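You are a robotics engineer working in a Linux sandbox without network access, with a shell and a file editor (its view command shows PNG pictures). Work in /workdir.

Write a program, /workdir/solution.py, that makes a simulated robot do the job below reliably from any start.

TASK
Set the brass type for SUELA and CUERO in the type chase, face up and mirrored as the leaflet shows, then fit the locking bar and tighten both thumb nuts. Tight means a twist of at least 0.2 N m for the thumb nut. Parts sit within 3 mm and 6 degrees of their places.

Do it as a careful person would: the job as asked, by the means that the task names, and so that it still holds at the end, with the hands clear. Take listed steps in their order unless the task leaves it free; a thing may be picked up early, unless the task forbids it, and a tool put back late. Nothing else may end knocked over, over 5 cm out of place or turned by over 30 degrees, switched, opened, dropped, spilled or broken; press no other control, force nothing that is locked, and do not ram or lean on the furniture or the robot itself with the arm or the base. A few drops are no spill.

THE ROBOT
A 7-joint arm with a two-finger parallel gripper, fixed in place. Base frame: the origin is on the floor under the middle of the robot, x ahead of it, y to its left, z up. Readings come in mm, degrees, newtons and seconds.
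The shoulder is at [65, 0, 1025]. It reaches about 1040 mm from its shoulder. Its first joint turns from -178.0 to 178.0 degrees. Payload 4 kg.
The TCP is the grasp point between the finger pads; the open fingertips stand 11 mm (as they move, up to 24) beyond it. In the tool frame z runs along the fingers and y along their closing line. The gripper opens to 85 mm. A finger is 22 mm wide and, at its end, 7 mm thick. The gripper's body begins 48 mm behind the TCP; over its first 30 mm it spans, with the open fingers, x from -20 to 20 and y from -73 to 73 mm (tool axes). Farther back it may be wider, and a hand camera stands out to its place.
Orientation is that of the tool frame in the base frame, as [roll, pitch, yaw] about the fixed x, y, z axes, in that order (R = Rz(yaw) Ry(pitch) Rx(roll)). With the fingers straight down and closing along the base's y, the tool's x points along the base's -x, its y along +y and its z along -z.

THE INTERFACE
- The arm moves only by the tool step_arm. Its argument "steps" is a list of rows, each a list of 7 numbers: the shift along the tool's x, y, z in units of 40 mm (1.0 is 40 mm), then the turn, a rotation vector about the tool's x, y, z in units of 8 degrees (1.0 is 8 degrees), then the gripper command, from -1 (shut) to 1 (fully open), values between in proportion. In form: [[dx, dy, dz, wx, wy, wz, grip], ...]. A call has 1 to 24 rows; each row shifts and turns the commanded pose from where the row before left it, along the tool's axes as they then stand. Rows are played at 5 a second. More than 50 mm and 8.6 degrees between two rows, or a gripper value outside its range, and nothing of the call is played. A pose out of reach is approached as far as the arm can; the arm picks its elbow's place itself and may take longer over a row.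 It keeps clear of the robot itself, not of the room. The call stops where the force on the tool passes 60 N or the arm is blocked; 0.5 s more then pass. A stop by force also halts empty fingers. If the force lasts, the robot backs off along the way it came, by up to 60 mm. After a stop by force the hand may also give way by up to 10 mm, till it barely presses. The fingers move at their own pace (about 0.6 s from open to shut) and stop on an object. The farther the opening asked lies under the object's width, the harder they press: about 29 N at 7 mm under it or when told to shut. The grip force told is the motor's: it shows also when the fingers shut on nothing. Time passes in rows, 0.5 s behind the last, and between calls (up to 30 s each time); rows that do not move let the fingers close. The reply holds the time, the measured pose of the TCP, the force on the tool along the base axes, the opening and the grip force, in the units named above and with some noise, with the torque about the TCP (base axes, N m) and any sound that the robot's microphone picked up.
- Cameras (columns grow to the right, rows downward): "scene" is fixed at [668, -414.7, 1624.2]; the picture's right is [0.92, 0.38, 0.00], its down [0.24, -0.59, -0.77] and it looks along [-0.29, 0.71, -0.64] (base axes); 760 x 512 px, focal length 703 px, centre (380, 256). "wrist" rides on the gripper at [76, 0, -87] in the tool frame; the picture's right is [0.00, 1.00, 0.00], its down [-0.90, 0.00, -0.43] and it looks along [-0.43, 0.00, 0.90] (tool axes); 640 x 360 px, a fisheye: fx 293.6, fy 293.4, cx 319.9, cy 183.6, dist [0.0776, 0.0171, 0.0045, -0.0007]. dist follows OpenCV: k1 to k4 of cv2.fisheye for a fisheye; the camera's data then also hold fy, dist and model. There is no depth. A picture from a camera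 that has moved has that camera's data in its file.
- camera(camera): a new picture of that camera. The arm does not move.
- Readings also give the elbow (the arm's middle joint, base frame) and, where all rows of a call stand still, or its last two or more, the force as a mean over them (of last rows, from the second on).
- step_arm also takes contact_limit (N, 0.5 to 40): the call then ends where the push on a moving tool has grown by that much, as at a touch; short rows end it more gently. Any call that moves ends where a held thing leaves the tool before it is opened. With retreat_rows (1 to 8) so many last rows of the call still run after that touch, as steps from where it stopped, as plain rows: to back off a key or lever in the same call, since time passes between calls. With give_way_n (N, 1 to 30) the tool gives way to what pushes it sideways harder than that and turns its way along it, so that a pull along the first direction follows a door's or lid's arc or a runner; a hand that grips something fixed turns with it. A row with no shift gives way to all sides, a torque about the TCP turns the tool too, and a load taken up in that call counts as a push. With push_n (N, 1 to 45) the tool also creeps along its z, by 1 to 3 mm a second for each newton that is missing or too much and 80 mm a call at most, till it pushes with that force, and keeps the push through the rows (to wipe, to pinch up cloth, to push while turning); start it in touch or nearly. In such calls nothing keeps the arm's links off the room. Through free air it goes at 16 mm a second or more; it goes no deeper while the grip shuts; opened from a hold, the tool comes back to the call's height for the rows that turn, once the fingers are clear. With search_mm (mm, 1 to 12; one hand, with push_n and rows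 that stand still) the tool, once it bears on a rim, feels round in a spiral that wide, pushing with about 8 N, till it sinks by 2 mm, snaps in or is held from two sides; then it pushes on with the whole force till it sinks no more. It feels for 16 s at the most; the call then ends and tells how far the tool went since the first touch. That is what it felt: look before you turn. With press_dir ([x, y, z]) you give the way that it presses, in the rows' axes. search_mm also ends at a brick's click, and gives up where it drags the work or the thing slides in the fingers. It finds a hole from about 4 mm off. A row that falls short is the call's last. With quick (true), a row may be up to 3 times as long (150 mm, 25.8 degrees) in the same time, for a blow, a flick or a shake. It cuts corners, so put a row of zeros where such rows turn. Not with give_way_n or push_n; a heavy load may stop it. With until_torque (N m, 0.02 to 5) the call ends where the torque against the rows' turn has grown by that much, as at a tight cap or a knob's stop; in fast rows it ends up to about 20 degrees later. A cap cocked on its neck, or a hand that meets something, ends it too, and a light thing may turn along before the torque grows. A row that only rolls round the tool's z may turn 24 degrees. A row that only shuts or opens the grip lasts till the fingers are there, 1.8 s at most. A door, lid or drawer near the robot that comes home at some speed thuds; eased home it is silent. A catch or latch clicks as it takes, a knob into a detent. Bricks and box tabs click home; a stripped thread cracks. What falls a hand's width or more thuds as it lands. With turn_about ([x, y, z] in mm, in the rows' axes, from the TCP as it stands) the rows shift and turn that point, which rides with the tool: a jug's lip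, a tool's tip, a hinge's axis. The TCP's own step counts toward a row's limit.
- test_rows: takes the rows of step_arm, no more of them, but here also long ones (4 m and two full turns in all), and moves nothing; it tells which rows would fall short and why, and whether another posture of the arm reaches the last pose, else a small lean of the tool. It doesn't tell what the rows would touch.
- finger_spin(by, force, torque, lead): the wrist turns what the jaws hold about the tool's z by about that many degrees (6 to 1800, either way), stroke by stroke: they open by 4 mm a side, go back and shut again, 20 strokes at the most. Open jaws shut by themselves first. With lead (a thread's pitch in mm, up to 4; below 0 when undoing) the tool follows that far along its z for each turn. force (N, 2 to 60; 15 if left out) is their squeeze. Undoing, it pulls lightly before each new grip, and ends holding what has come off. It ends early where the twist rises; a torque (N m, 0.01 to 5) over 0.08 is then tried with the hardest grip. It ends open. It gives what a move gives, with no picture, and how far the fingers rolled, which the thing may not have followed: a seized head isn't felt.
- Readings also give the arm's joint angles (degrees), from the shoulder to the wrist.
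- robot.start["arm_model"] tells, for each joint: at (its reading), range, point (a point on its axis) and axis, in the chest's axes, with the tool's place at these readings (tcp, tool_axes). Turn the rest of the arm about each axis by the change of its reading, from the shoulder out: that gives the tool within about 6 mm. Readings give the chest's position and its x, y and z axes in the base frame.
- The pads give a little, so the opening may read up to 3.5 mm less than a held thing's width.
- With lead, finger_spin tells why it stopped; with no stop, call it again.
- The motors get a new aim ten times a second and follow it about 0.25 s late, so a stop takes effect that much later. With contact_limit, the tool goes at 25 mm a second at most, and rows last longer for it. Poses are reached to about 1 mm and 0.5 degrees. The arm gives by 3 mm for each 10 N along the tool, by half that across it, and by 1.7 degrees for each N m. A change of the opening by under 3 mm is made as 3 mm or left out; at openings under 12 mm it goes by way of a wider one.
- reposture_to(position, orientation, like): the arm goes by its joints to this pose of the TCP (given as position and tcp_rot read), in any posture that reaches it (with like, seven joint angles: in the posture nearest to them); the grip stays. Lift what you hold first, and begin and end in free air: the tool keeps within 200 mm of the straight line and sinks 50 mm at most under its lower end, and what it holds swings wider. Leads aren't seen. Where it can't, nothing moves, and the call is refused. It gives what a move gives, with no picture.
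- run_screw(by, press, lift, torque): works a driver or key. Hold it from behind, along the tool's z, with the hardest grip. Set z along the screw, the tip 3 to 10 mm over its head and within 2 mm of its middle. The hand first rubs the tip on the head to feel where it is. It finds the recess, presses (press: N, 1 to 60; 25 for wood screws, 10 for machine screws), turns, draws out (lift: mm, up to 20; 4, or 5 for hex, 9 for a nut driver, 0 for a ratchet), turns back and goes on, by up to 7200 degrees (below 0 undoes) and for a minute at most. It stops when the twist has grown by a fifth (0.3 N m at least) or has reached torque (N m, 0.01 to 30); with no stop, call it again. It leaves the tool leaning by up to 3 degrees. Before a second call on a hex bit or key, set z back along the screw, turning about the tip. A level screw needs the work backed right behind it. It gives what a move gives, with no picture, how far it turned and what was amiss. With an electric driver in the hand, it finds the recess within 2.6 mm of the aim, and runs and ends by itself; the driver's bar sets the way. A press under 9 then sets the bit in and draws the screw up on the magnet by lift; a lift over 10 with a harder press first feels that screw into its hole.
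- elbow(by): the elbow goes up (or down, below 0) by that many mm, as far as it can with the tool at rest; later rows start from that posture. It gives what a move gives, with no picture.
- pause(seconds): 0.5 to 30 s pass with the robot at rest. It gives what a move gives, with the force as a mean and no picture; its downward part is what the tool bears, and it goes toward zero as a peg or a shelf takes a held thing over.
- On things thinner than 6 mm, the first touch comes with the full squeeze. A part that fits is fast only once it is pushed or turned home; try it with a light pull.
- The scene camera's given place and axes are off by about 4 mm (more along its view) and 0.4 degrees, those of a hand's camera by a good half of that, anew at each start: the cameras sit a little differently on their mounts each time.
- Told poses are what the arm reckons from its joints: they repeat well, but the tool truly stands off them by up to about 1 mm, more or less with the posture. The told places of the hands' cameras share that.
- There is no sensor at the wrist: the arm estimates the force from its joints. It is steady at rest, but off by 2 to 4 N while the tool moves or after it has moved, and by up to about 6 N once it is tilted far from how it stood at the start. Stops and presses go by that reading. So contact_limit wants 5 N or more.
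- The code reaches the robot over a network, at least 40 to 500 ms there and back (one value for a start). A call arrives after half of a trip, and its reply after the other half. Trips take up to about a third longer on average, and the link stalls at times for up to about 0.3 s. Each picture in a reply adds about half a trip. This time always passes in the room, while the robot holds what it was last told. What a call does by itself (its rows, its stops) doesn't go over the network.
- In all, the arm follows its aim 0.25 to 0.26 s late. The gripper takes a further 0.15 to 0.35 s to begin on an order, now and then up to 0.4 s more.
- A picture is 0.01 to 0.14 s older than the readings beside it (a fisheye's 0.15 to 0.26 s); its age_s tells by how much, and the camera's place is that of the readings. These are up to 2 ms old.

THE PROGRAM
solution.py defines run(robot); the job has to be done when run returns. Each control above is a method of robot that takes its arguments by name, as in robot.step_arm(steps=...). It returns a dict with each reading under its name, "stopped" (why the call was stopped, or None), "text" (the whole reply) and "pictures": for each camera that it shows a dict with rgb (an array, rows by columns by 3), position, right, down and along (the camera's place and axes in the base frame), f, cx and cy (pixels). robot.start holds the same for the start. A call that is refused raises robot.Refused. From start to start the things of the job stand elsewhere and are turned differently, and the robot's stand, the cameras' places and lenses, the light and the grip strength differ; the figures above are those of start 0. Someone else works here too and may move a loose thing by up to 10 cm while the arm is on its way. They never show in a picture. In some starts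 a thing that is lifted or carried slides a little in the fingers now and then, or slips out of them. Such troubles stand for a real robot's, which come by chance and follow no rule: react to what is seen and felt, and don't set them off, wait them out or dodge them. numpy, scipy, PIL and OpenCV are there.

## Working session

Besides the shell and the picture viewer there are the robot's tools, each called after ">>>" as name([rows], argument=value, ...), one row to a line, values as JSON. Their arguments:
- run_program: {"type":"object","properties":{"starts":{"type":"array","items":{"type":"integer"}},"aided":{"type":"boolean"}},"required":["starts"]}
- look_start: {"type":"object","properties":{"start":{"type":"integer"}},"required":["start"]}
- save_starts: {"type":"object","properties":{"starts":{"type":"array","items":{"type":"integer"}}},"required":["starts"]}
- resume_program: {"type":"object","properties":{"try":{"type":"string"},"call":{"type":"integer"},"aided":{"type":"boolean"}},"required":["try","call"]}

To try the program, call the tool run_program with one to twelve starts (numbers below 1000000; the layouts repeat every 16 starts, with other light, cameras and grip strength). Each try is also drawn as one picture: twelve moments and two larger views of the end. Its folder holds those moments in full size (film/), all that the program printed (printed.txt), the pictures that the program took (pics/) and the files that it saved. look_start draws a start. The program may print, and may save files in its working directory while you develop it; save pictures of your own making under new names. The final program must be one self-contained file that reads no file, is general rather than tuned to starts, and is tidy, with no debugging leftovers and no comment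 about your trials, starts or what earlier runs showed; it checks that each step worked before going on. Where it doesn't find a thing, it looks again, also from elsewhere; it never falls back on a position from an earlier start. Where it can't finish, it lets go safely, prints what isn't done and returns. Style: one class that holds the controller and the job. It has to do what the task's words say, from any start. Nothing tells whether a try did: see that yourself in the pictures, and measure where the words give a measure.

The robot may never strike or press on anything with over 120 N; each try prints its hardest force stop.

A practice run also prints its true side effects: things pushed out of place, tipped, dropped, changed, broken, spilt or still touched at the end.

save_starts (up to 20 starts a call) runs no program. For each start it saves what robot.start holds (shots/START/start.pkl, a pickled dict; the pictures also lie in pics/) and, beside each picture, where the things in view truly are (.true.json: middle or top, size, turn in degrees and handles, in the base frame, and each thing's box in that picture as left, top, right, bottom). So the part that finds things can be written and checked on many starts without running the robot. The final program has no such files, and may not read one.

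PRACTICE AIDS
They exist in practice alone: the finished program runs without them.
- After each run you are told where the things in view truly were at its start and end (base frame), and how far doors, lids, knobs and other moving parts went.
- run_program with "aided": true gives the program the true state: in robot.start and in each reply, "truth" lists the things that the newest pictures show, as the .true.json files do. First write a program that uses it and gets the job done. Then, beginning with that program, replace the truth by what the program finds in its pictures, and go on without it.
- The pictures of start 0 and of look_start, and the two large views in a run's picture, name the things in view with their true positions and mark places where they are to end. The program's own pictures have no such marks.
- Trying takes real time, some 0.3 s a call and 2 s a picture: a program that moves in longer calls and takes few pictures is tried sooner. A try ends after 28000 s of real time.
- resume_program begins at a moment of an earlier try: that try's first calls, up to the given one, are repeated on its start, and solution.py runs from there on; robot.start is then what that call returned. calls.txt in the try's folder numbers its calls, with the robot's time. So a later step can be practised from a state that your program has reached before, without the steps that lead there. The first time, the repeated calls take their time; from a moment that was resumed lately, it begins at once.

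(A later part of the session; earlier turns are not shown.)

```bash
cd /workdir && cp src/main.py solution.py && wc -l solution.py && diff src/main.py dev/main_v029.py && echo same && sed -n 1,420p solution.py
```

```text
1444 solution.py
same
"""Set SUELA and CUERO in the type chase, fit the locking bar and tighten both thumb nuts.

Lengths are in mm and angles in degrees. A thing is a record with its kind, the middle p of its
body and its axes R in the base frame. The chase's x runs along its rows, its y away from its handle.
"""
import itertools
from collections import Counter
from types import SimpleNamespace as Record

import cv2
import numpy as np
from scipy import ndimage
from scipy.optimize import least_squares
from scipy.spatial.transform import Rotation
from scipy.special import ndtr

X, Y, Z = np.eye(3)

# The robot.
SHOULDER = np.array([65., 0., 1025.])
UPPER_ARM, FOREARM = 421, 314
TOOL_LENGTH = 310           # from the wrist's middle to the TCP
REACH = 718                 # from the shoulder to the wrist's middle
TIP = 24                    # from the TCP to the tips of nearly shut fingers
# Points on a finger as it opens and shuts: how far outside the thing gripped, and how far behind the tip.
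FINGER = [(0, 0), (6, 0), (11.5, 0), (17.5, 6), (0, 12), (9, 12), (17.5, 14), (18, 24), (22, 36), (36, 48), (36, 64)]
BENCH_GUESS = 740           # where the search for the bench's height begins
MOUNT_LEEWAY = [6, 6, 6, .7, .7, .7]    # how far the wrist camera may sit off its told place and axes
CARRY = 92                  # height of the TCP over the bench on its ways
PITCHES = (0, 20, 28, 36, 44, 50, 55, -35)  # at which the hand still clears the bench

# The chase and its parts.
ROWS = [Record(word="SUELA", y=19., half=40.5), Record(word="CUERO", y=-19., half=41.9)]
POCKET_HALF_WIDTH, POCKET_DEPTH = 10.55, 7.
STUD_X, STUD_HEIGHT = 80., 22.
WIDTH = dict(S=15, U=17, E=14, L=13, A=19, C=16, R=16, O=18, M=20, T=13)
SIZE = {kind: np.array(size, float) for kind, size in dict(
    {char: (width, 20, 23) for char, width in WIDTH.items()},
    chase=(200, 80, 19), bar=(186, 16, 9), nut=(26, 26, 15)).items()}
RELIEF, STROKE = 1.5, 1.52  # height and half width of a letter's raised stroke
LEAST_CONTRAST = .22        # of the stroke against the ground of the face; a blank side has less
COLLAR = 6                  # how far a thumb nut's collar stands out under its disc
PARTS = Counter([*"SUELA", *"CUERO", "bar", "nut", "nut"])
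THREAD = 1.                 # how far a thumb nut sinks in a turn
TWIST, MOST_TWIST = .22, .4  # N m that a thumb nut has to resist, and at which the hand stops driving it

CORNERS = np.array(list(itertools.product((-.5, .5), repeat=3)))
SIDES = Rotation.from_rotvec([0 * X, 90 * X, 180 * X, -90 * X, 90 * Y, -90 * Y], degrees=True).as_matrix()
# The ways in which a fit may move a thing, as rows of a shift and a turn.
ON_LEVEL, AT_ANY_LEVEL = np.eye(6)[[0, 1, 5]], np.eye(6)[[0, 1, 2, 5]]


def turn(axis, degrees):
    return Rotation.from_rotvec(np.multiply(axis, degrees), degrees=True).as_matrix()


def turn_between(first, second):
    return Rotation.from_matrix(first.T @ second).as_rotvec(degrees=True)


def bearing(vector):
    return np.degrees(np.arctan2(vector[1], vector[0]))


def wrap(degrees):
    return (degrees + 180) % 360 - 180


def unit(vector):
    return vector / np.linalg.norm(vector, axis=-1, keepdims=True)


def at_height(point, z):
    return np.array([point[0], point[1], z])


def brass(tint):
    """How brass-like log colours are: about 0.5 for brass, 0.2 for wood, 0 for grey or green."""
    red, green, blue = np.moveaxis(tint, -1, 0)
    return green - blue - np.maximum(.5 * (red - green), 1.2 * (green - red))


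def hand_axes(heading, pitch=0, roll=0):
    """Fingers down and the camera toward the heading; a pitch swings the fingertips that way."""
    return turn(Z, heading) @ turn(Y, -pitch) @ turn(X, 180 + roll)


def lattice(half, pitch):
    ticks = np.arange(-round(half / pitch), round(half / pitch) + 1) * pitch
    x, y = np.meshgrid(ticks, ticks)
    return np.stack([x, y, 0 * x], -1)


def ring(radius, count):
    angles = np.arange(count) * 2 * np.pi / count
    return radius * np.column_stack([np.cos(angles), np.sin(angles), 0 * angles])


def arc(x, y, a, b, start, end):
    angles = np.radians(np.linspace(start, end, 40))
    return list(zip(x + a * np.cos(angles), y + b * np.sin(angles)))


STROKES = {
    "S": [arc(0, 3.5, 4.7, 3.5, 26, 270) + arc(0, -3.5, 4.7, 3.5, 90, -154)],
    "U": [[(-5.8, 7)] + arc(0, -1.9, 5.8, 5.1, 180, 360) + [(5.8, 7)]],
    "E": [[(4.3, 7), (-4.3, 7), (-4.3, -7), (4.3, -7)], [(-4.3, 0), (2.2, 0)]],
    "L": [[(-3.9, 7), (-3.9, -7), (3.9, -7)]],
    "A": [[(-6.6, -6.9), (0, 6.9), (6.6, -6.9)], [(-4.5, -2.7), (4.5, -2.7)]],
    "C": [arc(.9, 0, 6, 7, 46, 314)],
    "R": [[(-5.1, -7), (-5.1, 7)] + arc(0, 3.2, 5.1, 3.8, 90, -90) + [(-5.1, -.6)], [(0, -.6), (5.1, -7)]],
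    "O": [arc(0, 0, 6.2, 7, 0, 360)],
    "M": [[(-7.5, -7), (-7.5, 7), (0, -2.6), (7.5, 7), (7.5, -7)]],
    "T": [[(-3.4, 7), (3.4, 7)], [(0, 7), (0, -7)]],
}


class TypeSetter:
    """The arm's controller, its eyes and the job. A step that fails raises RuntimeError."""

    def __init__(self, robot):
        self.robot = robot
        self.gap = 85.
        self.held = None            # the thing in the fingers, with its pose in the tool frame
        self.read(robot.start, anew=True)
        self.eye = (robot.start["pictures"]["wrist"]["position"] - self.p) @ self.R
        self.mount = np.zeros(6)    # shift and turn of the wrist camera from its told place
        self.level = BENCH_GUESS
        self.chase = None
        self.loose = []             # parts that stand about on the bench
        self.fitted = []            # parts in the chase, with their poses in its frame
        self.mirages = []           # parts seen from afar that a close look did not bear out
        self.missed = []            # grasps that came to nothing
        self.handled = False        # whether any part has been in the fingers
        self.white = {}
        self.random = np.random.default_rng(0)
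        self.glyphs = {char: self.draw_glyph(strokes) for char, strokes in STROKES.items()}
        self.outlines = self.draw_outlines()
        self.solids = {kind: self.draw_solid(kind) for kind in SIZE}

    # ------------------------------------------------------------------ the arm

    def read(self, reply, anew=False):
        """Take in a reply; anew, the commanded pose is taken to be the measured one."""
        self.reply = reply
        self.p = np.array(reply["position"], float)
        self.R = Rotation.from_euler("xyz", reply["tcp_rot"], degrees=True).as_matrix()
        if anew or np.linalg.norm(self.p - self.aim) > 4:
            self.aim, self.aim_R = self.p, self.R
        else:
            self.aim = self.aim + .2 * (self.p - self.aim)
            self.aim_R = self.aim_R @ turn(turn_between(self.aim_R, self.R), .5)
        if self.held and reply["opening"] < self.held.width - 4:
            kind, self.held = self.held.kind, None
            raise RuntimeError(f"{kind} slipped out of the fingers")

    def play(self, path, **options):
        """Go through the poses of a path; tell whether a touch ended the move."""
        for first in range(0, len(path), 24):
            rows = []
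            for p, R in path[first:first + 24]:
                rows.append(np.r_[(p - self.aim) @ self.aim_R / 40, turn_between(self.aim_R, R) / 8,
                                  self.gap / 42.5 - 1].tolist())
                self.aim, self.aim_R = p, R
            reply = self.robot.step_arm(steps=rows, **options)
            self.read(reply, anew=bool(reply["stopped"]) or "push_n" in options)
            if reply["stopped"]:
                if not options:
                    raise RuntimeError(reply["stopped"])
                return True
        return False

    def glide(self, p, R=None, step=None, **options):
        """Go straight to a pose."""
        start, start_R = self.aim, self.aim_R
        spin = turn_between(start_R, start_R if R is None else R)
        step = step or (25 if self.held else 45)
        count = int(np.ceil(max(np.linalg.norm(p - start) / step, np.linalg.norm(spin) / 7, 1)))
        return self.play([(start + (p - start) * share, start_R @ turn(spin, share))
                          for share in np.arange(1, count + 1) / count], **options)

    def feel(self, p, R=None, step=1.5, limit=6):
        """Creep to a pose; tell whether the tool touched something on its way."""
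        return self.glide(p, R, step, contact_limit=limit)

    def roll(self, degrees, step=22, **options):
        """Roll the hand about its fingers."""
        angles = np.linspace(0, degrees, 2 + int(abs(degrees) / step))[1:]
        return self.play([(self.aim, self.aim_R @ turn(Z, angle)) for angle in angles], **options)

    def grip(self, gap):
        self.gap = gap
        self.play([(self.aim, self.aim_R)])

    def rise(self):
        if self.aim[2] < self.level + CARRY - 2:
            self.glide(at_height(self.aim, self.level + CARRY), step=15)

    @staticmethod
    def wrist(p, R):
        """The wrist's place from the shoulder, and the hand's heading from the arm's plane, at a pose."""
        arm = p - TOOL_LENGTH * R[:, 2] - SHOULDER
        return arm, wrap(bearing(R[:, 0]) - bearing(arm))

    def reachable(self, p, R):
        """Whether the arm spans a pose, and a leaning hand keeps the last joint off its stops."""
        arm, twist = self.wrist(at_height(p, max(p[2], self.level + CARRY)), R)
        span = np.linalg.norm(arm)
        if span > REACH or np.hypot(*arm[:2]) < 255 or abs(twist) > 163:
            return False
        droop = np.arccos((span ** 2 + FOREARM ** 2 - UPPER_ARM ** 2) / (2 * span * FOREARM)) - np.arcsin(arm[2] / span)
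        forearm = np.cos(droop) * unit(at_height(arm, 0)) - np.sin(droop) * Z
        return R[2, 2] < -.9 or max(abs(twist) + 15, abs(bearing(forearm @ R))) < 140

    def travel(self, p, R):
        """Go to a pose over the tops of things; the hand turns at the end that is nearer to the robot."""
        self.rise()
        over = at_height(p, max(p[2], self.level + CARRY))
        (arm, twist), (goal_arm, goal_twist) = self.wrist(self.aim, self.aim_R), self.wrist(over, R)
        joints = self.reply["joint angles"]
        awkward = abs(joints[2]) > 25 or joints[1] < -10
        if abs(goal_twist - twist) > 20 or awkward and np.linalg.norm(goal_arm - arm) > 70:
            hub = min(arm, goal_arm, key=lambda a: np.hypot(*a[:2]))
            azimuth = bearing(hub)
            hub = at_height(SHOULDER + hub * min(1, 620 / np.hypot(*hub[:2])), max(over[2], self.aim[2]))
            self.glide(hub, hand_axes(azimuth + twist))
            angles = Rotation.from_matrix(hand_axes(azimuth + goal_twist)).as_euler("xyz", degrees=True)
            like = [float(azimuth), 30, 0, 90, 0, 60, float(goal_twist)]
            try:
                reply = self.robot.reposture_to(position=hub.tolist(), orientation=angles.tolist(), like=like)
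                self.read(reply, anew=True)
            except self.robot.Refused:
                self.play([(hub, hand_axes(azimuth + step))
                           for step in np.linspace(twist, goal_twist, 2 + int(abs(goal_twist - twist) / 7))])
        self.glide(over, R)
        if p[2] < over[2] - 1:
            self.glide(p, R, step=15)
        if np.linalg.norm(self.p - p) > 6 or np.linalg.norm(turn_between(self.R, R)) > 4:
            raise RuntimeError("the arm fell short of its goal")

    # ------------------------------------------------------------------ pictures

    def make_view(self, picture, name):
        """A picture with its camera, and the boxes that hide things in it."""
        gap, tip = self.reply["opening"], TIP - 13 * (self.reply["opening"] / 85) ** 3
        fingers = [(self.p + self.R @ [0, side * (gap / 2 + reach), tip - back - 40], self.R, np.array(size))
                   for side in (-1, 1) for reach, back, size in ((4, 0, (22, 8, 80)), (18, 24, (28, 36, 80)))]
        view = Record(name=name, rgb=np.asarray(picture["rgb"], np.float32), dist=picture.get("dist"),
                      told=self.p + self.R @ self.eye if name == "wrist" else np.array(picture["position"], float),
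                      told_R=np.column_stack([picture["right"], picture["down"], picture["along"]]),
                      focal=np.array([picture["f"], picture.get("fy", picture["f"])]),
                      middle=np.array([picture["cx"], picture["cy"]]), fingers=fingers)
        return self.mounted(view, self.mount if name == "wrist" else np.zeros(6))

    @staticmethod
    def mounted(view, mount):
        view.p, view.R = view.told + view.told_R @ mount[:3], view.told_R @ turn(mount[3:], 1)
        return view

    def look(self, name="wrist"):
        self.read(self.robot.pause(seconds=.5))
        return self.make_view(self.robot.camera(camera=name)["pictures"][name], name)

    @staticmethod
    def project(view, points):
        local = (points - view.p) @ view.R
        if view.dist is None:
            return view.middle + view.focal * local[..., :2] / np.maximum(local[..., 2:], 1)
        radius = np.hypot(local[..., :1], local[..., 1:2]) + 1e-9
        angle = np.arctan2(radius, local[..., 2:])
        bent = angle * np.polyval([*view.dist[::-1], 1], angle ** 2)
        return view.middle + view.focal * local[..., :2] * bent / radius

    def sample(self, view, points):
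        """The colours at a grid of points; NaN outside the picture."""
        pixels = self.project(view, points).astype(np.float32)
        return cv2.remap(view.rgb, pixels, None, cv2.INTER_LINEAR, borderValue=(np.nan,) * 3)

    @staticmethod
    def hidden(view, points, boxes, margin=1.5):
        """Which points lie behind any of the boxes (middle, axes, size)."""
        behind = np.zeros(points.shape[:-1], bool)
        for p, R, size in boxes:
            eye, rays, half = (view.p - p) @ R, (points - view.p) @ R + 1e-9, size / 2 + margin
            ends = np.stack([(-half - eye) / rays, (half - eye) / rays])
            behind |= ends.min(0).max(-1) < np.minimum(ends.max(0).min(-1), 1)
        return behind

    def tint(self, view, points):
        """Log colours at a grid of points, relative to the bare bench; unseen points are black."""
        colours = cv2.GaussianBlur(np.nan_to_num(self.sample(view, points)), (0, 0), .8)
        if view.name not in self.white:
            offsets = lattice(170, 5)
            radius = np.linalg.norm(offsets, axis=-1)
            around = self.sample(view, at_height(self.chase.p, self.level) + offsets)[(radius > 110) & (radius < 170)]
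            self.white[view.name] = np.nanmedian(around, 0)
        return np.log((colours + 3) / (self.white[view.name] + 3))

    # ------------------------------------------------------------------ the bench

    def map_cells(self):
        return at_height(self.map_middle, self.level) + lattice(520, 2.5)

    def bare_bench(self, view):
        """Where on the map the picture shows bare bench."""
        tint = self.tint(view, self.map_cells())
        light = tint.mean(2)
        hue = np.linalg.norm(cv2.GaussianBlur(tint - light[..., None], (0, 0), 1.5), axis=2)
        rough = cv2.morphologyEx(light, cv2.MORPH_GRADIENT, np.ones((3, 3)))
        bare = ndimage.binary_opening((abs(light) < .5) & (hue < .04) & (rough < .08), np.ones((3, 3)))
        labels, count = ndimage.label(bare)
        return labels == 1 + np.argmax(np.bincount(labels.ravel(), minlength=count + 2)[1:])

    def map_bench(self, view):
        """Add a picture to the map that tells how far a place lies off the open bench."""
        self.bench = self.bench | self.bare_bench(view)
        near = ndimage.binary_fill_holes(ndimage.distance_transform_edt(~self.bench) < 20)
        self.off_bench = 2.5 * ndimage.distance_transform_edt(ndimage.distance_transform_edt(near) < 20)
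        cells = lattice(520, 2.5)
        behind, aside = cells @ self.back, cells @ np.cross(self.back, Z)
        self.depth = behind[(self.off_bench > 0) & (behind > 60) & (abs(aside) < 160)].min(initial=400)

    def on_map(self, chart, points):
        cells = (np.atleast_2d(points) - self.map_middle + 520) / 2.5
        return ndimage.map_coordinates(chart, [cells[:, 1], cells[:, 0]], order=1, mode="nearest")

    def overhang(self, points):
        """How far points reach over whatever stands behind the work."""
        return (points - self.map_middle) @ self.back - self.depth

    # ------------------------------------------------------------------ chase, bar and nuts: by their outlines

    @staticmethod
    def draw_outlines():
        """Per kind, rows of: a point on a top edge, its outward normal and the depth of the wall under it."""
        def box(y, half_x, half_y, outward, wall, corner):
            for side in (-1, 1):
                for x in np.linspace(corner - half_x, half_x - corner, int(half_x / 3.5)):
                    yield x, y + side * half_y, 0, side * outward, wall
                for across in np.linspace(corner - half_y, half_y - corner, max(4, int(half_y / 3))):
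                    yield side * half_x, y + across, side * outward, 0, wall

        def circle(x, radius, outward, wall, count):
            for cos, sin, _ in ring(1, count):
                yield x + radius * cos, radius * sin, outward * cos, outward * sin, wall

        edges = dict(
            chase=[box(0, 100, 40, 1, 18, 8)] + [box(r.y, r.half, POCKET_HALF_WIDTH, -1, 6, 4) for r in ROWS],
            bar=[box(0, 93, 8, 1, 9, 4)] + [circle(x, 4.2, -1, 9, 10) for x in (-STUD_X, STUD_X)],
            nut=[circle(0, 12.8, 1, 15, 28), circle(0, 3.3, -1, 15, 8)])
        return {kind: np.insert([row for part in parts for row in part], [2, 4], [SIZE[kind][2] / 2, 0], axis=1)
                for kind, parts in edges.items()}

    def search_outline(self, view, kind, middle, half, count=1, pitch=2.):
        """The likeliest poses of a chase, bar or nut on the bench round a place."""
        height = SIZE[kind][2]
        grid = at_height(middle, self.level + height) + lattice(half, pitch)
        colours = self.sample(view, grid)
        useful = np.isfinite(colours[..., 0])
        if kind == "bar":
            useful &= self.in_range(grid.reshape(-1, 3), 130).reshape(useful.shape)
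        colours = np.log(cv2.GaussianBlur(np.nan_to_num(colours), (0, 0), .7) + 3)
        light = colours.mean(2)
        edges = np.tanh(np.hypot(*np.gradient(light)) / .05) * ndimage.binary_erosion(useful, iterations=4)
        stencil = lattice(130, pitch)
        x, y = stencil[..., 0], stencil[..., 1]
        offsets = stencil[..., None, :2] - self.outlines[kind][:, :2]
        normals = self.outlines[kind][:, 3:5]
        across, along = (offsets * normals).sum(-1), (offsets * normals[:, ::-1] * [1, -1]).sum(-1)
        drawing = (np.exp(-.5 * (across / pitch) ** 2) * (abs(along) < 4)).max(-1)
        if kind == "chase":
            red = np.clip(3 * (colours[..., 0] - colours[..., 1]) - .6, 0, 1)
            handle = 2. * ((abs(x) < 8) & (y < -55) & (y > -125))
            layers, yaws, zones = [(edges, drawing), (red, handle)], range(0, 360, 3), [(abs(x) < 112) & (y < 52)]
        elif kind == "bar":
            # Each long side has to show by itself, or any seam or rim would pass for the bar.
            layers, yaws = [(edges, drawing)], range(0, 180, 2)
            zones = [(abs(x) < 103) & (abs(y - side) <= 9) for side in (-9, 9)]
        else:
            dark = np.clip(ndimage.percentile_filter(light, 70, int(50 / pitch)) - light, 0, .6)
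            layers, yaws, zones = [(dark, 1. * (np.hypot(x, y) < 13))], [0], [np.hypot(x, y) < 24]

        def match(layer, pattern, zone, yaw):
            spin = cv2.getRotationMatrix2D((len(x) // 2,) * 2, -yaw, 1)
            kernel = cv2.warpAffine(np.float32((pattern - pattern[zone].mean()) * zone), spin, x.shape)
            return cv2.filter2D(np.float32(layer), -1, kernel, borderType=cv2.BORDER_CONSTANT)

        best, best_yaw = np.full(light.shape, -np.inf), np.zeros(light.shape)
        for yaw in yaws:
            score = np.min([sum(match(layer, pattern, zone, yaw) for layer, pattern in layers) for zone in zones], 0)
            best_yaw[score > best] = yaw
            best = np.maximum(best, score)
        peaks = np.argwhere(best == ndimage.maximum_filter(best, int(25 / pitch)))
        peaks = sorted(map(tuple, peaks), key=lambda cell: -best[cell])[:count]
        return [Record(kind=kind, p=grid[cell] - height / 2 * Z, R=turn(Z, best_yaw[cell])) for cell in peaks]

    def find_edges(self, view, thing, reach, boxes):
        """Where a thing's edges lie in a picture, within reach pixels of where its pose puts them.

        Returns the pixels, the edges' normals there, which were found and which were in sight."""
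        outline, up = self.outlines[thing.kind], thing.R[:, 2]
        points, normals = thing.p + outline[:, :3] @ thing.R.T, outline[:, 3:6] @ thing.R.T
        pixels = self.project(view, points)
        along = unit(self.project(view, points + np.cross(up, normals)) - pixels)
        across = along[:, ::-1] * [-1, 1]

        def offset(shift):
            return ((self.project(view, points + shift) - pixels) * across).sum(1, keepdims=True)

        across *= np.sign(offset(normals))
        bevel = offset(-.3 * normals)
        foot = np.maximum(np.maximum(offset(-outline[:, 6:] * up), offset(-.3 * up)), 0)
        steps = np.arange(-reach - 4, reach + 4.01, .25)
        length = 1 if thing.kind == "nut" else 3
        spots = (pixels[:, None, None] + steps[:, None, None] * across[:, None, None]
                 + np.arange(-length, length + 1)[:, None] * along[:, None, None])
        profiles = ndimage.map_coordinates(view.rgb.mean(2), [spots[..., 1], spots[..., 0]], order=1, cval=np.nan)
        window = np.arange(-4, 4.01, .25)
        top, beyond = ndtr(bevel - window), ndtr(window - foot)
        shapes = np.linalg.qr(np.stack([top + .25 * (1 - top - beyond), beyond + 1e-3 * window], 2))[0]
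```

>>> run_program(starts=[96,97,98,99,100,101,102,103])

```text
start 96: the program ran to its end; ended at 1615 s after 815 calls; force stops 0; side effects: none; picture: runs/030_start96/film.png
truly, at the start (base frame, mm): letter s type middle [574.0, 483.0, 752.0], turned 168.0 degrees; letter u type middle [308.0, 806.0, 752.0], turned 86.0 degrees; letter e type middle [291.0, 390.0, 752.0], turned 78.0 degrees; letter l type middle [258.0, 618.0, 752.0], turned -124.0 degrees; letter a type middle [472.0, 340.0, 752.0], turned -30.0 degrees; letter c type middle [258.0, 729.0, 752.0], turned -94.0 degrees; letter u type middle [603.0, 401.0, 752.0], turned 29.0 degrees; letter e type middle [214.0, 575.0, 752.0], turned -117.0 degrees; letter r type middle [255.0, 425.0, 752.0], turned -8.0 degrees; letter o type middle [197.0, 526.0, 752.0], turned 90.0 degrees; locking bar middle [435.0, 658.0, 744.0], turned -18.0 degrees; thumb nut middle [88.0, 608.0, 747.0], turned 54.0 degrees; thumb nut middle [450.0, 247.0, 747.0], turned 152.0 degrees; letter t type middle [488.0, 304.0, 752.0], turned -35.0 degrees; heel lift middle [619.0, 276.0, 744.0], turned -10.0 degrees; heel lift middle [617.0, 162.0, 744.0], turned -115.0 degrees
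truly, at the end (base frame, mm): letter s type middle [429.0, 538.0, 764.0], turned -45.0 degrees; letter u type middle [391.0, 523.0, 764.0], turned -45.0 degrees; letter e type middle [407.0, 561.0, 764.0], turned -45.0 degrees; letter l type middle [397.0, 571.0, 764.0], turned -45.0 degrees; letter a type middle [385.0, 583.0, 764.0], turned -45.0 degrees; letter c type middle [403.0, 511.0, 764.0], turned -45.0 degrees; letter u type middle [418.0, 550.0, 764.0], turned -45.0 degrees; letter e type middle [380.0, 534.0, 764.0], turned -45.0 degrees; letter r type middle [369.0, 544.0, 764.0], turned -45.0 degrees; letter o type middle [357.0, 557.0, 764.0], turned 135.0 degrees; locking bar middle [393.0, 548.0, 763.0], turned -45.0 degrees; thumb nut middle [336.0, 605.0, 775.0], turned 7.0 degrees; thumb nut middle [449.0, 491.0, 775.0], turned 154.0 degrees; type chase middle [362.0, 518.0, 760.0], turned -45.0 degrees; letter m type middle [276.0, 686.0, 752.0], turned -51.0 degrees; leaflet middle [553.0, 791.0, 873.0], turned -45.0 degrees
Trouble: the fingers missed R
Trouble: the bar does not go onto its studs
The job is done.

start 97: the program ran to its end; ended at 1174 s after 705 calls; force stops 0; side effects: none; picture: runs/030_start97/film.png
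truly, at the start (base frame, mm): letter s type middle [558.0, 442.0, 752.0], turned 138.0 degrees; letter u type middle [129.0, 484.0, 752.0], turned -126.0 degrees; letter e type middle [468.0, 617.0, 752.0], turned 3.0 degrees; letter l type middle [229.0, 621.0, 752.0], turned -142.0 degrees; letter a type middle [563.0, 362.0, 752.0], turned -111.0 degrees; letter c type middle [331.0, 634.0, 752.0], turned -70.0 degrees; letter u type middle [503.0, 374.0, 752.0], turned 50.0 degrees; letter e type middle [298.0, 333.0, 752.0], turned -82.0 degrees; letter r type middle [548.0, 278.0, 752.0], turned -93.0 degrees; letter o type middle [234.0, 539.0, 752.0], turned -29.0 degrees; locking bar middle [450.0, 525.0, 744.0], turned -46.0 degrees; thumb nut middle [185.0, 464.0, 747.0], turned 166.0 degrees; thumb nut middle [389.0, 270.0, 747.0], turned -17.0 degrees; type chase middle [362.0, 447.0, 760.0], turned -45.0 degrees; letter t type middle [488.0, 233.0, 752.0], turned -35.0 degrees; letter m type middle [276.0, 615.0, 752.0], turned -51.0 degrees
truly, at the end (base frame, mm): letter s type middle [429.0, 468.0, 764.0], turned 135.0 degrees; letter u type middle [391.0, 453.0, 764.0], turned -45.0 degrees; letter e type middle [380.0, 464.0, 764.0], turned -45.0 degrees; letter l type middle [397.0, 500.0, 764.0], turned -44.0 degrees; letter a type middle [385.0, 513.0, 764.0], turned -45.0 degrees; letter c type middle [403.0, 441.0, 764.0], turned -45.0 degrees; letter u type middle [418.0, 479.0, 764.0], turned -45.0 degrees; letter e type middle [407.0, 491.0, 764.0], turned -45.0 degrees; letter r type middle [370.0, 474.0, 764.0], turned -45.0 degrees; letter o type middle [357.0, 486.0, 764.0], turned 135.0 degrees; locking bar middle [392.0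, 478.0, 763.0], turned -45.0 degrees; thumb nut middle [449.0, 421.0, 775.0], turned 119.0 degrees; thumb nut middle [336.0, 534.0, 775.0], turned -21.0 degrees; type chase middle [362.0, 448.0, 760.0], turned -45.0 degrees; letter m type middle [276.0, 615.0, 752.0], turned -51.0 degrees; leaflet middle [585.0, 690.0, 873.0], turned -47.0 degrees
Trouble: the fingers missed U
The job is done.

start 98: the program ran to its end; ended at 1061 s after 652 calls; force stops 0; side effects: none; picture: runs/030_start98/film.png
truly, at the start (base frame, mm): letter s type middle [333.0, 260.0, 752.0], turned 39.0 degrees; letter u type middle [195.0, 473.0, 752.0], turned 108.0 degrees; letter e type middle [723.0, 341.0, 752.0], turned 148.0 degrees; letter l type middle [457.0, 526.0, 752.0], turned -129.0 degrees; letter a type middle [303.0, 293.0, 752.0], turned 60.0 degrees; letter c type middle [511.0, 512.0, 752.0], turned -77.0 degrees; letter u type middle [451.0, 236.0, 752.0], turned 122.0 degrees; letter e type middle [230.0, 439.0, 752.0], turned -37.0 degrees; letter r type middle [579.0, 312.0, 752.0], turned 86.0 degrees; letter o type middle [273.0, 480.0, 752.0], turned -54.0 degrees; locking bar middle [610.0, 415.0, 744.0], turned 131.0 degrees; thumb nut middle [144.0, 490.0, 747.0], turned -127.0 degrees; thumb nut middle [478.0, 299.0, 747.0], turned 1.0 degrees; heel lift middle [652.0, 56.0, 744.0], turned -115.0 degrees; letter t type middle [523.0, 198.0, 752.0], turned -35.0 degrees; heel lift middle [655.0, 170.0, 744.0], turned -10.0 degrees
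truly, at the end (base frame, mm): letter s type middle [464.0, 432.0, 764.0], turned 135.0 degrees; letter u type middle [426.0, 417.0, 764.0], turned -45.0 degrees; letter e type middle [415.0, 427.0, 764.0], turned -45.0 degrees; letter l type middle [432.0, 464.0, 764.0], turned -45.0 degrees; letter a type middle [421.0, 475.0, 764.0], turned -45.0 degrees; letter c type middle [438.0, 405.0, 764.0], turned -45.0 degrees; letter u type middle [453.0, 444.0, 764.0], turned -45.0 degrees; letter e type middle [442.0, 454.0, 764.0], turned -45.0 degrees; letter r type middle [404.0, 438.0, 764.0], turned -45.0 degrees; letter o type middle [393.0, 450.0, 764.0], turned 134.0 degrees; locking bar middle [427.0, 442.0, 763.0], turned 135.0 degrees; thumb nut middle [484.0, 385.0, 775.0], turned 173.0 degrees; thumb nut middle [371.0, 498.0, 775.0], turned -6.0 degrees; type chase middle [398.0, 412.0, 760.0], turned -45.0 degrees; letter m type middle [311.0, 580.0, 752.0], turned -51.0 degrees; leaflet middle [565.0, 667.0, 873.0], turned -45.0 degrees
The job is done.

start 99: the program ran to its end; ended at 3931 s after 1801 calls; force stops 0; side effects: none; picture: runs/030_start99/film.png
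truly, at the start (base frame, mm): letter s type middle [511.0, 130.0, 752.0], turned 129.0 degrees; letter u type middle [287.0, 254.0, 752.0], turned -89.0 degrees; letter e type middle [559.0, 246.0, 752.0], turned -44.0 degrees; letter l type middle [423.0, 470.0, 752.0], turned -146.0 degrees; letter a type middle [667.0, 329.0, 752.0], turned 24.0 degrees; letter c type middle [388.0, 489.0, 752.0], turned -155.0 degrees; letter u type middle [796.0, 229.0, 752.0], turned 105.0 degrees; letter e type middle [221.0, 370.0, 752.0], turned 119.0 degrees; letter r type middle [391.0, 156.0, 752.0], turned 85.0 degrees; letter o type middle [277.0, 390.0, 752.0], turned 116.0 degrees; locking bar middle [548.0, 427.0, 744.0], turned -26.0 degrees; thumb nut middle [302.0, 438.0, 747.0], turned 7.0 degrees; thumb nut middle [594.0, 148.0, 747.0], turned -16.0 degrees; letter t type middle [559.0, 92.0, 752.0], turned -35.0 degrees; type chase middle [433.0, 306.0, 760.0], turned -45.0 degrees; heel lift middle [690.0, 64.0, 744.0], turned -10.0 degrees
truly, at the end (base frame, mm): letter s type middle [499.0, 326.0, 764.0], turned -45.0 degrees; letter u type middle [488.0, 337.0, 764.0], turned -45.0 degrees; letter e type middle [477.0, 349.0, 764.0], turned -45.0 degrees; letter l type middle [467.0, 358.0, 764.0], turned -46.0 degrees; letter a type middle [454.0, 371.0, 764.0], turned -45.0 degrees; letter c type middle [473.0, 299.0, 764.0], turned -45.0 degrees; letter u type middle [461.0, 311.0, 764.0], turned -45.0 degrees; letter e type middle [450.0, 322.0, 764.0], turned -45.0 degrees; letter r type middle [439.0, 332.0, 764.0], turned -45.0 degrees; letter o type middle [426.0, 345.0, 764.0], turned 136.0 degrees; locking bar middle [462.0, 335.0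, 763.0], turned -45.0 degrees; thumb nut middle [519.0, 279.0, 775.0], turned 99.0 degrees; thumb nut middle [406.0, 392.0, 775.0], turned -24.0 degrees; type chase middle [432.0, 306.0, 760.0], turned -45.0 degrees; letter m type middle [346.0, 474.0, 752.0], turned -51.0 degrees; leaflet middle [634.0, 569.0, 873.0], turned -44.0 degrees
Trouble: the fingers missed A
Trouble: C slipped out of the fingers
Trouble: there is no room to put L down
While freeing the hand: there is no room to put L down
While freeing the hand: there is no room to put L down
While freeing the hand: there is no room to put L down
Trouble: C slipped out of the fingers
Trouble: R is not seated
Trouble: the fingers missed C
Trouble: the fingers missed C
Trouble: the fingers missed C
Trouble: the fingers missed C
The job is done.

start 100: the program ran to its end; ended at 1679 s after 904 calls; force stops 0; side effects: none; picture: runs/030_start100/film.png
truly, at the start (base frame, mm): letter s type middle [442.0, 223.0, 752.0], turned 2.0 degrees; letter u type middle [347.0, 553.0, 752.0], turned 85.0 degrees; letter e type middle [657.0, 307.0, 752.0], turned -78.0 degrees; letter l type middle [170.0, 534.0, 752.0], turned 36.0 degrees; letter a type middle [229.0, 544.0, 752.0], turned -3.0 degrees; letter c type middle [250.0, 403.0, 752.0], turned 147.0 degrees; letter u type middle [338.0, 307.0, 752.0], turned 153.0 degrees; letter e type middle [350.0, 254.0, 752.0], turned 40.0 degrees; letter r type middle [590.0, 241.0, 752.0], turned 70.0 degrees; letter o type middle [282.0, 615.0, 752.0], turned 140.0 degrees; locking bar middle [542.0, 310.0, 744.0], turned 66.0 degrees; thumb nut middle [403.0, 611.0, 747.0], turned -79.0 degrees; thumb nut middle [380.0,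 214.0, 747.0], turned 97.0 degrees; letter m type middle [311.0, 580.0, 752.0], turned -51.0 degrees; type chase middle [398.0, 412.0, 760.0], turned -45.0 degrees
truly, at the end (base frame, mm): letter s type middle [463.0, 432.0, 764.0], turned -45.0 degrees; letter u type middle [425.0, 416.0, 764.0], turned -45.0 degrees; letter e type middle [441.0, 455.0, 764.0], turned -45.0 degrees; letter l type middle [432.0, 464.0, 764.0], turned -45.0 degrees; letter a type middle [420.0, 476.0, 764.0], turned -45.0 degrees; letter c type middle [438.0, 405.0, 764.0], turned -45.0 degrees; letter u type middle [452.0, 443.0, 764.0], turned -45.0 degrees; letter e type middle [414.0, 428.0, 764.0], turned -45.0 degrees; letter r type middle [404.0, 438.0, 764.0], turned -45.0 degrees; letter o type middle [392.0, 451.0, 764.0], turned -45.0 degrees; locking bar middle [427.0, 442.0, 763.0], turned 135.0 degrees; thumb nut middle [484.0, 385.0, 775.0], turned -115.0 degrees; thumb nut middle [371.0, 499.0, 775.0], turned 82.0 degrees; type chase middle [397.0, 412.0, 760.0], turned -45.0 degrees; letter m type middle [311.0, 580.0, 752.0], turned -51.0 degrees; leaflet middle [583.0, 656.0, 873.0], turned -38.0 degrees
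Trouble: S slipped out of the fingers
Trouble: C is not where it was seen
Trouble: C slipped out of the fingers
Trouble: bar slipped out of the fingers
The job is done.

start 101: the program ran to its end; ended at 1744 s after 881 calls; force stops 0; side effects: none; picture: runs/030_start101/film.png
truly, at the start (base frame, mm): letter s type middle [583.0, 325.0, 752.0], turned 142.0 degrees; letter u type middle [254.0, 537.0, 752.0], turned 143.0 degrees; letter e type middle [481.0, 338.0, 752.0], turned -33.0 degrees; letter l type middle [298.0, 727.0, 752.0], turned 66.0 degrees; letter a type middle [374.0, 260.0, 752.0], turned -28.0 degrees; letter c type middle [216.0, 483.0, 752.0], turned -87.0 degrees; letter u type middle [220.0, 316.0, 752.0], turned -118.0 degrees; letter e type middle [176.0, 336.0, 752.0], turned 7.0 degrees; letter r type middle [406.0, 297.0, 752.0], turned -77.0 degrees; letter o type middle [255.0, 293.0, 752.0], turned 123.0 degrees; locking bar middle [364.0, 559.0, 744.0], turned 132.0 degrees; thumb nut middle [214.0, 649.0, 747.0], turned -92.0 degrees; thumb nut middle [513.0, 408.0, 747.0], turned -120.0 degrees; letter t type middle [453.0, 198.0, 752.0], turned -35.0 degrees; heel lift middle [584.0, 170.0, 744.0], turned -10.0 degrees; type chase middle [327.0, 412.0, 760.0], turned -45.0 degrees
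truly, at the end (base frame, mm): letter s type middle [393.0, 432.0, 764.0], turned 135.0 degrees; letter u type middle [382.0, 443.0, 764.0], turned -45.0 degrees; letter e type middle [371.0, 455.0, 764.0], turned -45.0 degrees; letter l type middle [361.0, 464.0, 764.0], turned -45.0 degrees; letter a type middle [349.0, 477.0, 764.0], turned -45.0 degrees; letter c type middle [367.0, 405.0, 764.0], turned -45.0 degrees; letter u type middle [355.0, 417.0, 764.0], turned -45.0 degrees; letter e type middle [344.0, 428.0, 764.0], turned -45.0 degrees; letter r type middle [333.0, 438.0, 764.0], turned -45.0 degrees; letter o type middle [320.0, 451.0, 764.0], turned -45.0 degrees; locking bar middle [356.0, 442.0, 763.0], turned 135.0 degrees; thumb nut middle [413.0, 385.0, 775.0], turned -148.0 degrees; thumb nut middle [300.0, 498.0, 775.0], turned -147.0 degrees; type chase middle [327.0, 412.0, 760.0], turned -45.0 degrees; letter m type middle [240.0, 580.0, 752.0], turned -51.0 degrees; leaflet middle [554.0, 614.0, 873.0], turned -47.0 degrees
Trouble: S slipped out of the fingers
Trouble: L slipped out of the fingers
The job is done.

start 102: the program ran to its end; ended at 1001 s after 609 calls; force stops 0; side effects: none; picture: runs/030_start102/film.png
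truly, at the start (base frame, mm): letter s type middle [288.0, 322.0, 752.0], turned -16.0 degrees; letter u type middle [499.0, 531.0, 752.0], turned 88.0 degrees; letter e type middle [325.0, 270.0, 752.0], turned 38.0 degrees; letter l type middle [237.0, 569.0, 752.0], turned 88.0 degrees; letter a type middle [449.0, 329.0, 752.0], turned -55.0 degrees; letter c type middle [184.0, 567.0, 752.0], turned 79.0 degrees; letter u type middle [580.0, 321.0, 752.0], turned -98.0 degrees; letter e type middle [217.0, 668.0, 752.0], turned 114.0 degrees; letter r type middle [546.0, 395.0, 752.0], turned 70.0 degrees; letter o type middle [352.0, 632.0, 752.0], turned 158.0 degrees; locking bar middle [443.0, 525.0, 744.0], turned -44.0 degrees; thumb nut middle [174.0, 478.0, 747.0], turned 25.0 degrees; thumb nut middle [429.0, 263.0, 747.0], turned -114.0 degrees; type chase middle [362.0, 447.0, 760.0], turned -45.0 degrees; letter m type middle [276.0, 615.0, 752.0], turned -51.0 degrees; letter t type middle [488.0, 233.0, 752.0], turned -35.0 degrees
truly, at the end (base frame, mm): letter s type middle [429.0, 467.0, 764.0], turned 135.0 degrees; letter u type middle [390.0, 452.0, 764.0], turned -45.0 degrees; letter e type middle [379.0, 463.0, 764.0], turned -45.0 degrees; letter l type middle [397.0, 500.0, 764.0], turned -45.0 degrees; letter a type middle [385.0, 511.0, 764.0], turned -45.0 degrees; letter c type middle [402.0, 440.0, 764.0], turned -45.0 degrees; letter u type middle [418.0, 479.0, 764.0], turned -45.0 degrees; letter e type middle [407.0, 490.0, 764.0], turned -45.0 degrees; letter r type middle [369.0, 474.0, 764.0], turned -45.0 degrees; letter o type middle [357.0, 486.0, 764.0], turned -46.0 degrees; locking bar middle [392.0, 477.0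, 763.0], turned -45.0 degrees; thumb nut middle [449.0, 421.0, 775.0], turned -15.0 degrees; thumb nut middle [336.0, 534.0, 775.0], turned -112.0 degrees; type chase middle [362.0, 447.0, 760.0], turned -45.0 degrees; letter m type middle [276.0, 615.0, 752.0], turned -51.0 degrees; leaflet middle [592.0, 645.0, 873.0], turned -48.0 degrees
The job is done.

start 103: the program ran to its end; ended at 1131 s after 680 calls; force stops 0; side effects: none; picture: runs/030_start103/film.png
truly, at the start (base frame, mm): letter s type middle [367.0, 286.0, 752.0], turned -86.0 degrees; letter u type middle [309.0, 280.0, 752.0], turned -46.0 degrees; letter e type middle [537.0, 264.0, 752.0], turned 121.0 degrees; letter l type middle [253.0, 364.0, 752.0], turned -138.0 degrees; letter a type middle [477.0, 320.0, 752.0], turned -59.0 degrees; letter c type middle [246.0, 588.0, 752.0], turned -151.0 degrees; letter u type middle [653.0, 377.0, 752.0], turned -145.0 degrees; letter e type middle [198.0, 495.0, 752.0], turned -143.0 degrees; letter r type middle [644.0, 310.0, 752.0], turned 39.0 degrees; letter o type middle [181.0, 405.0, 752.0], turned -82.0 degrees; locking bar middle [500.0, 478.0, 744.0], turned 138.0 degrees; thumb nut middle [422.0, 573.0, 747.0], turned 138.0 degrees; thumb nut middle [427.0, 278.0, 747.0], turned -83.0 degrees; heel lift middle [617.0, 91.0, 744.0], turned -115.0 degrees; letter t type middle [488.0, 233.0, 752.0], turned -35.0 degrees; heel lift middle [619.0, 206.0, 744.0], turned -10.0 degrees
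truly, at the end (base frame, mm): letter s type middle [428.0, 467.0, 764.0], turned 135.0 degrees; letter u type middle [417.0, 478.0, 764.0], turned -45.0 degrees; letter e type middle [406.0, 490.0, 764.0], turned -45.0 degrees; letter l type middle [396.0, 500.0, 764.0], turned -45.0 degrees; letter a type middle [384.0, 512.0, 764.0], turned -45.0 degrees; letter c type middle [402.0, 440.0, 764.0], turned -45.0 degrees; letter u type middle [390.0, 452.0, 764.0], turned -45.0 degrees; letter e type middle [379.0, 463.0, 764.0], turned -45.0 degrees; letter r type middle [369.0, 474.0, 764.0], turned -45.0 degrees; letter o type middle [356.0, 487.0, 764.0], turned 135.0 degrees; locking bar middle [392.0, 477.0, 763.0], turned 135.0 degrees; thumb nut middle [336.0, 534.0, 775.0], turned 103.0 degrees; thumb nut middle [448.0, 420.0, 775.0], turned -83.0 degrees; type chase middle [362.0, 447.0, 760.0], turned -45.0 degrees; letter m type middle [276.0, 615.0, 752.0], turned -51.0 degrees; leaflet middle [552.0, 653.0, 873.0], turned -45.0 degrees
The job is done.
```

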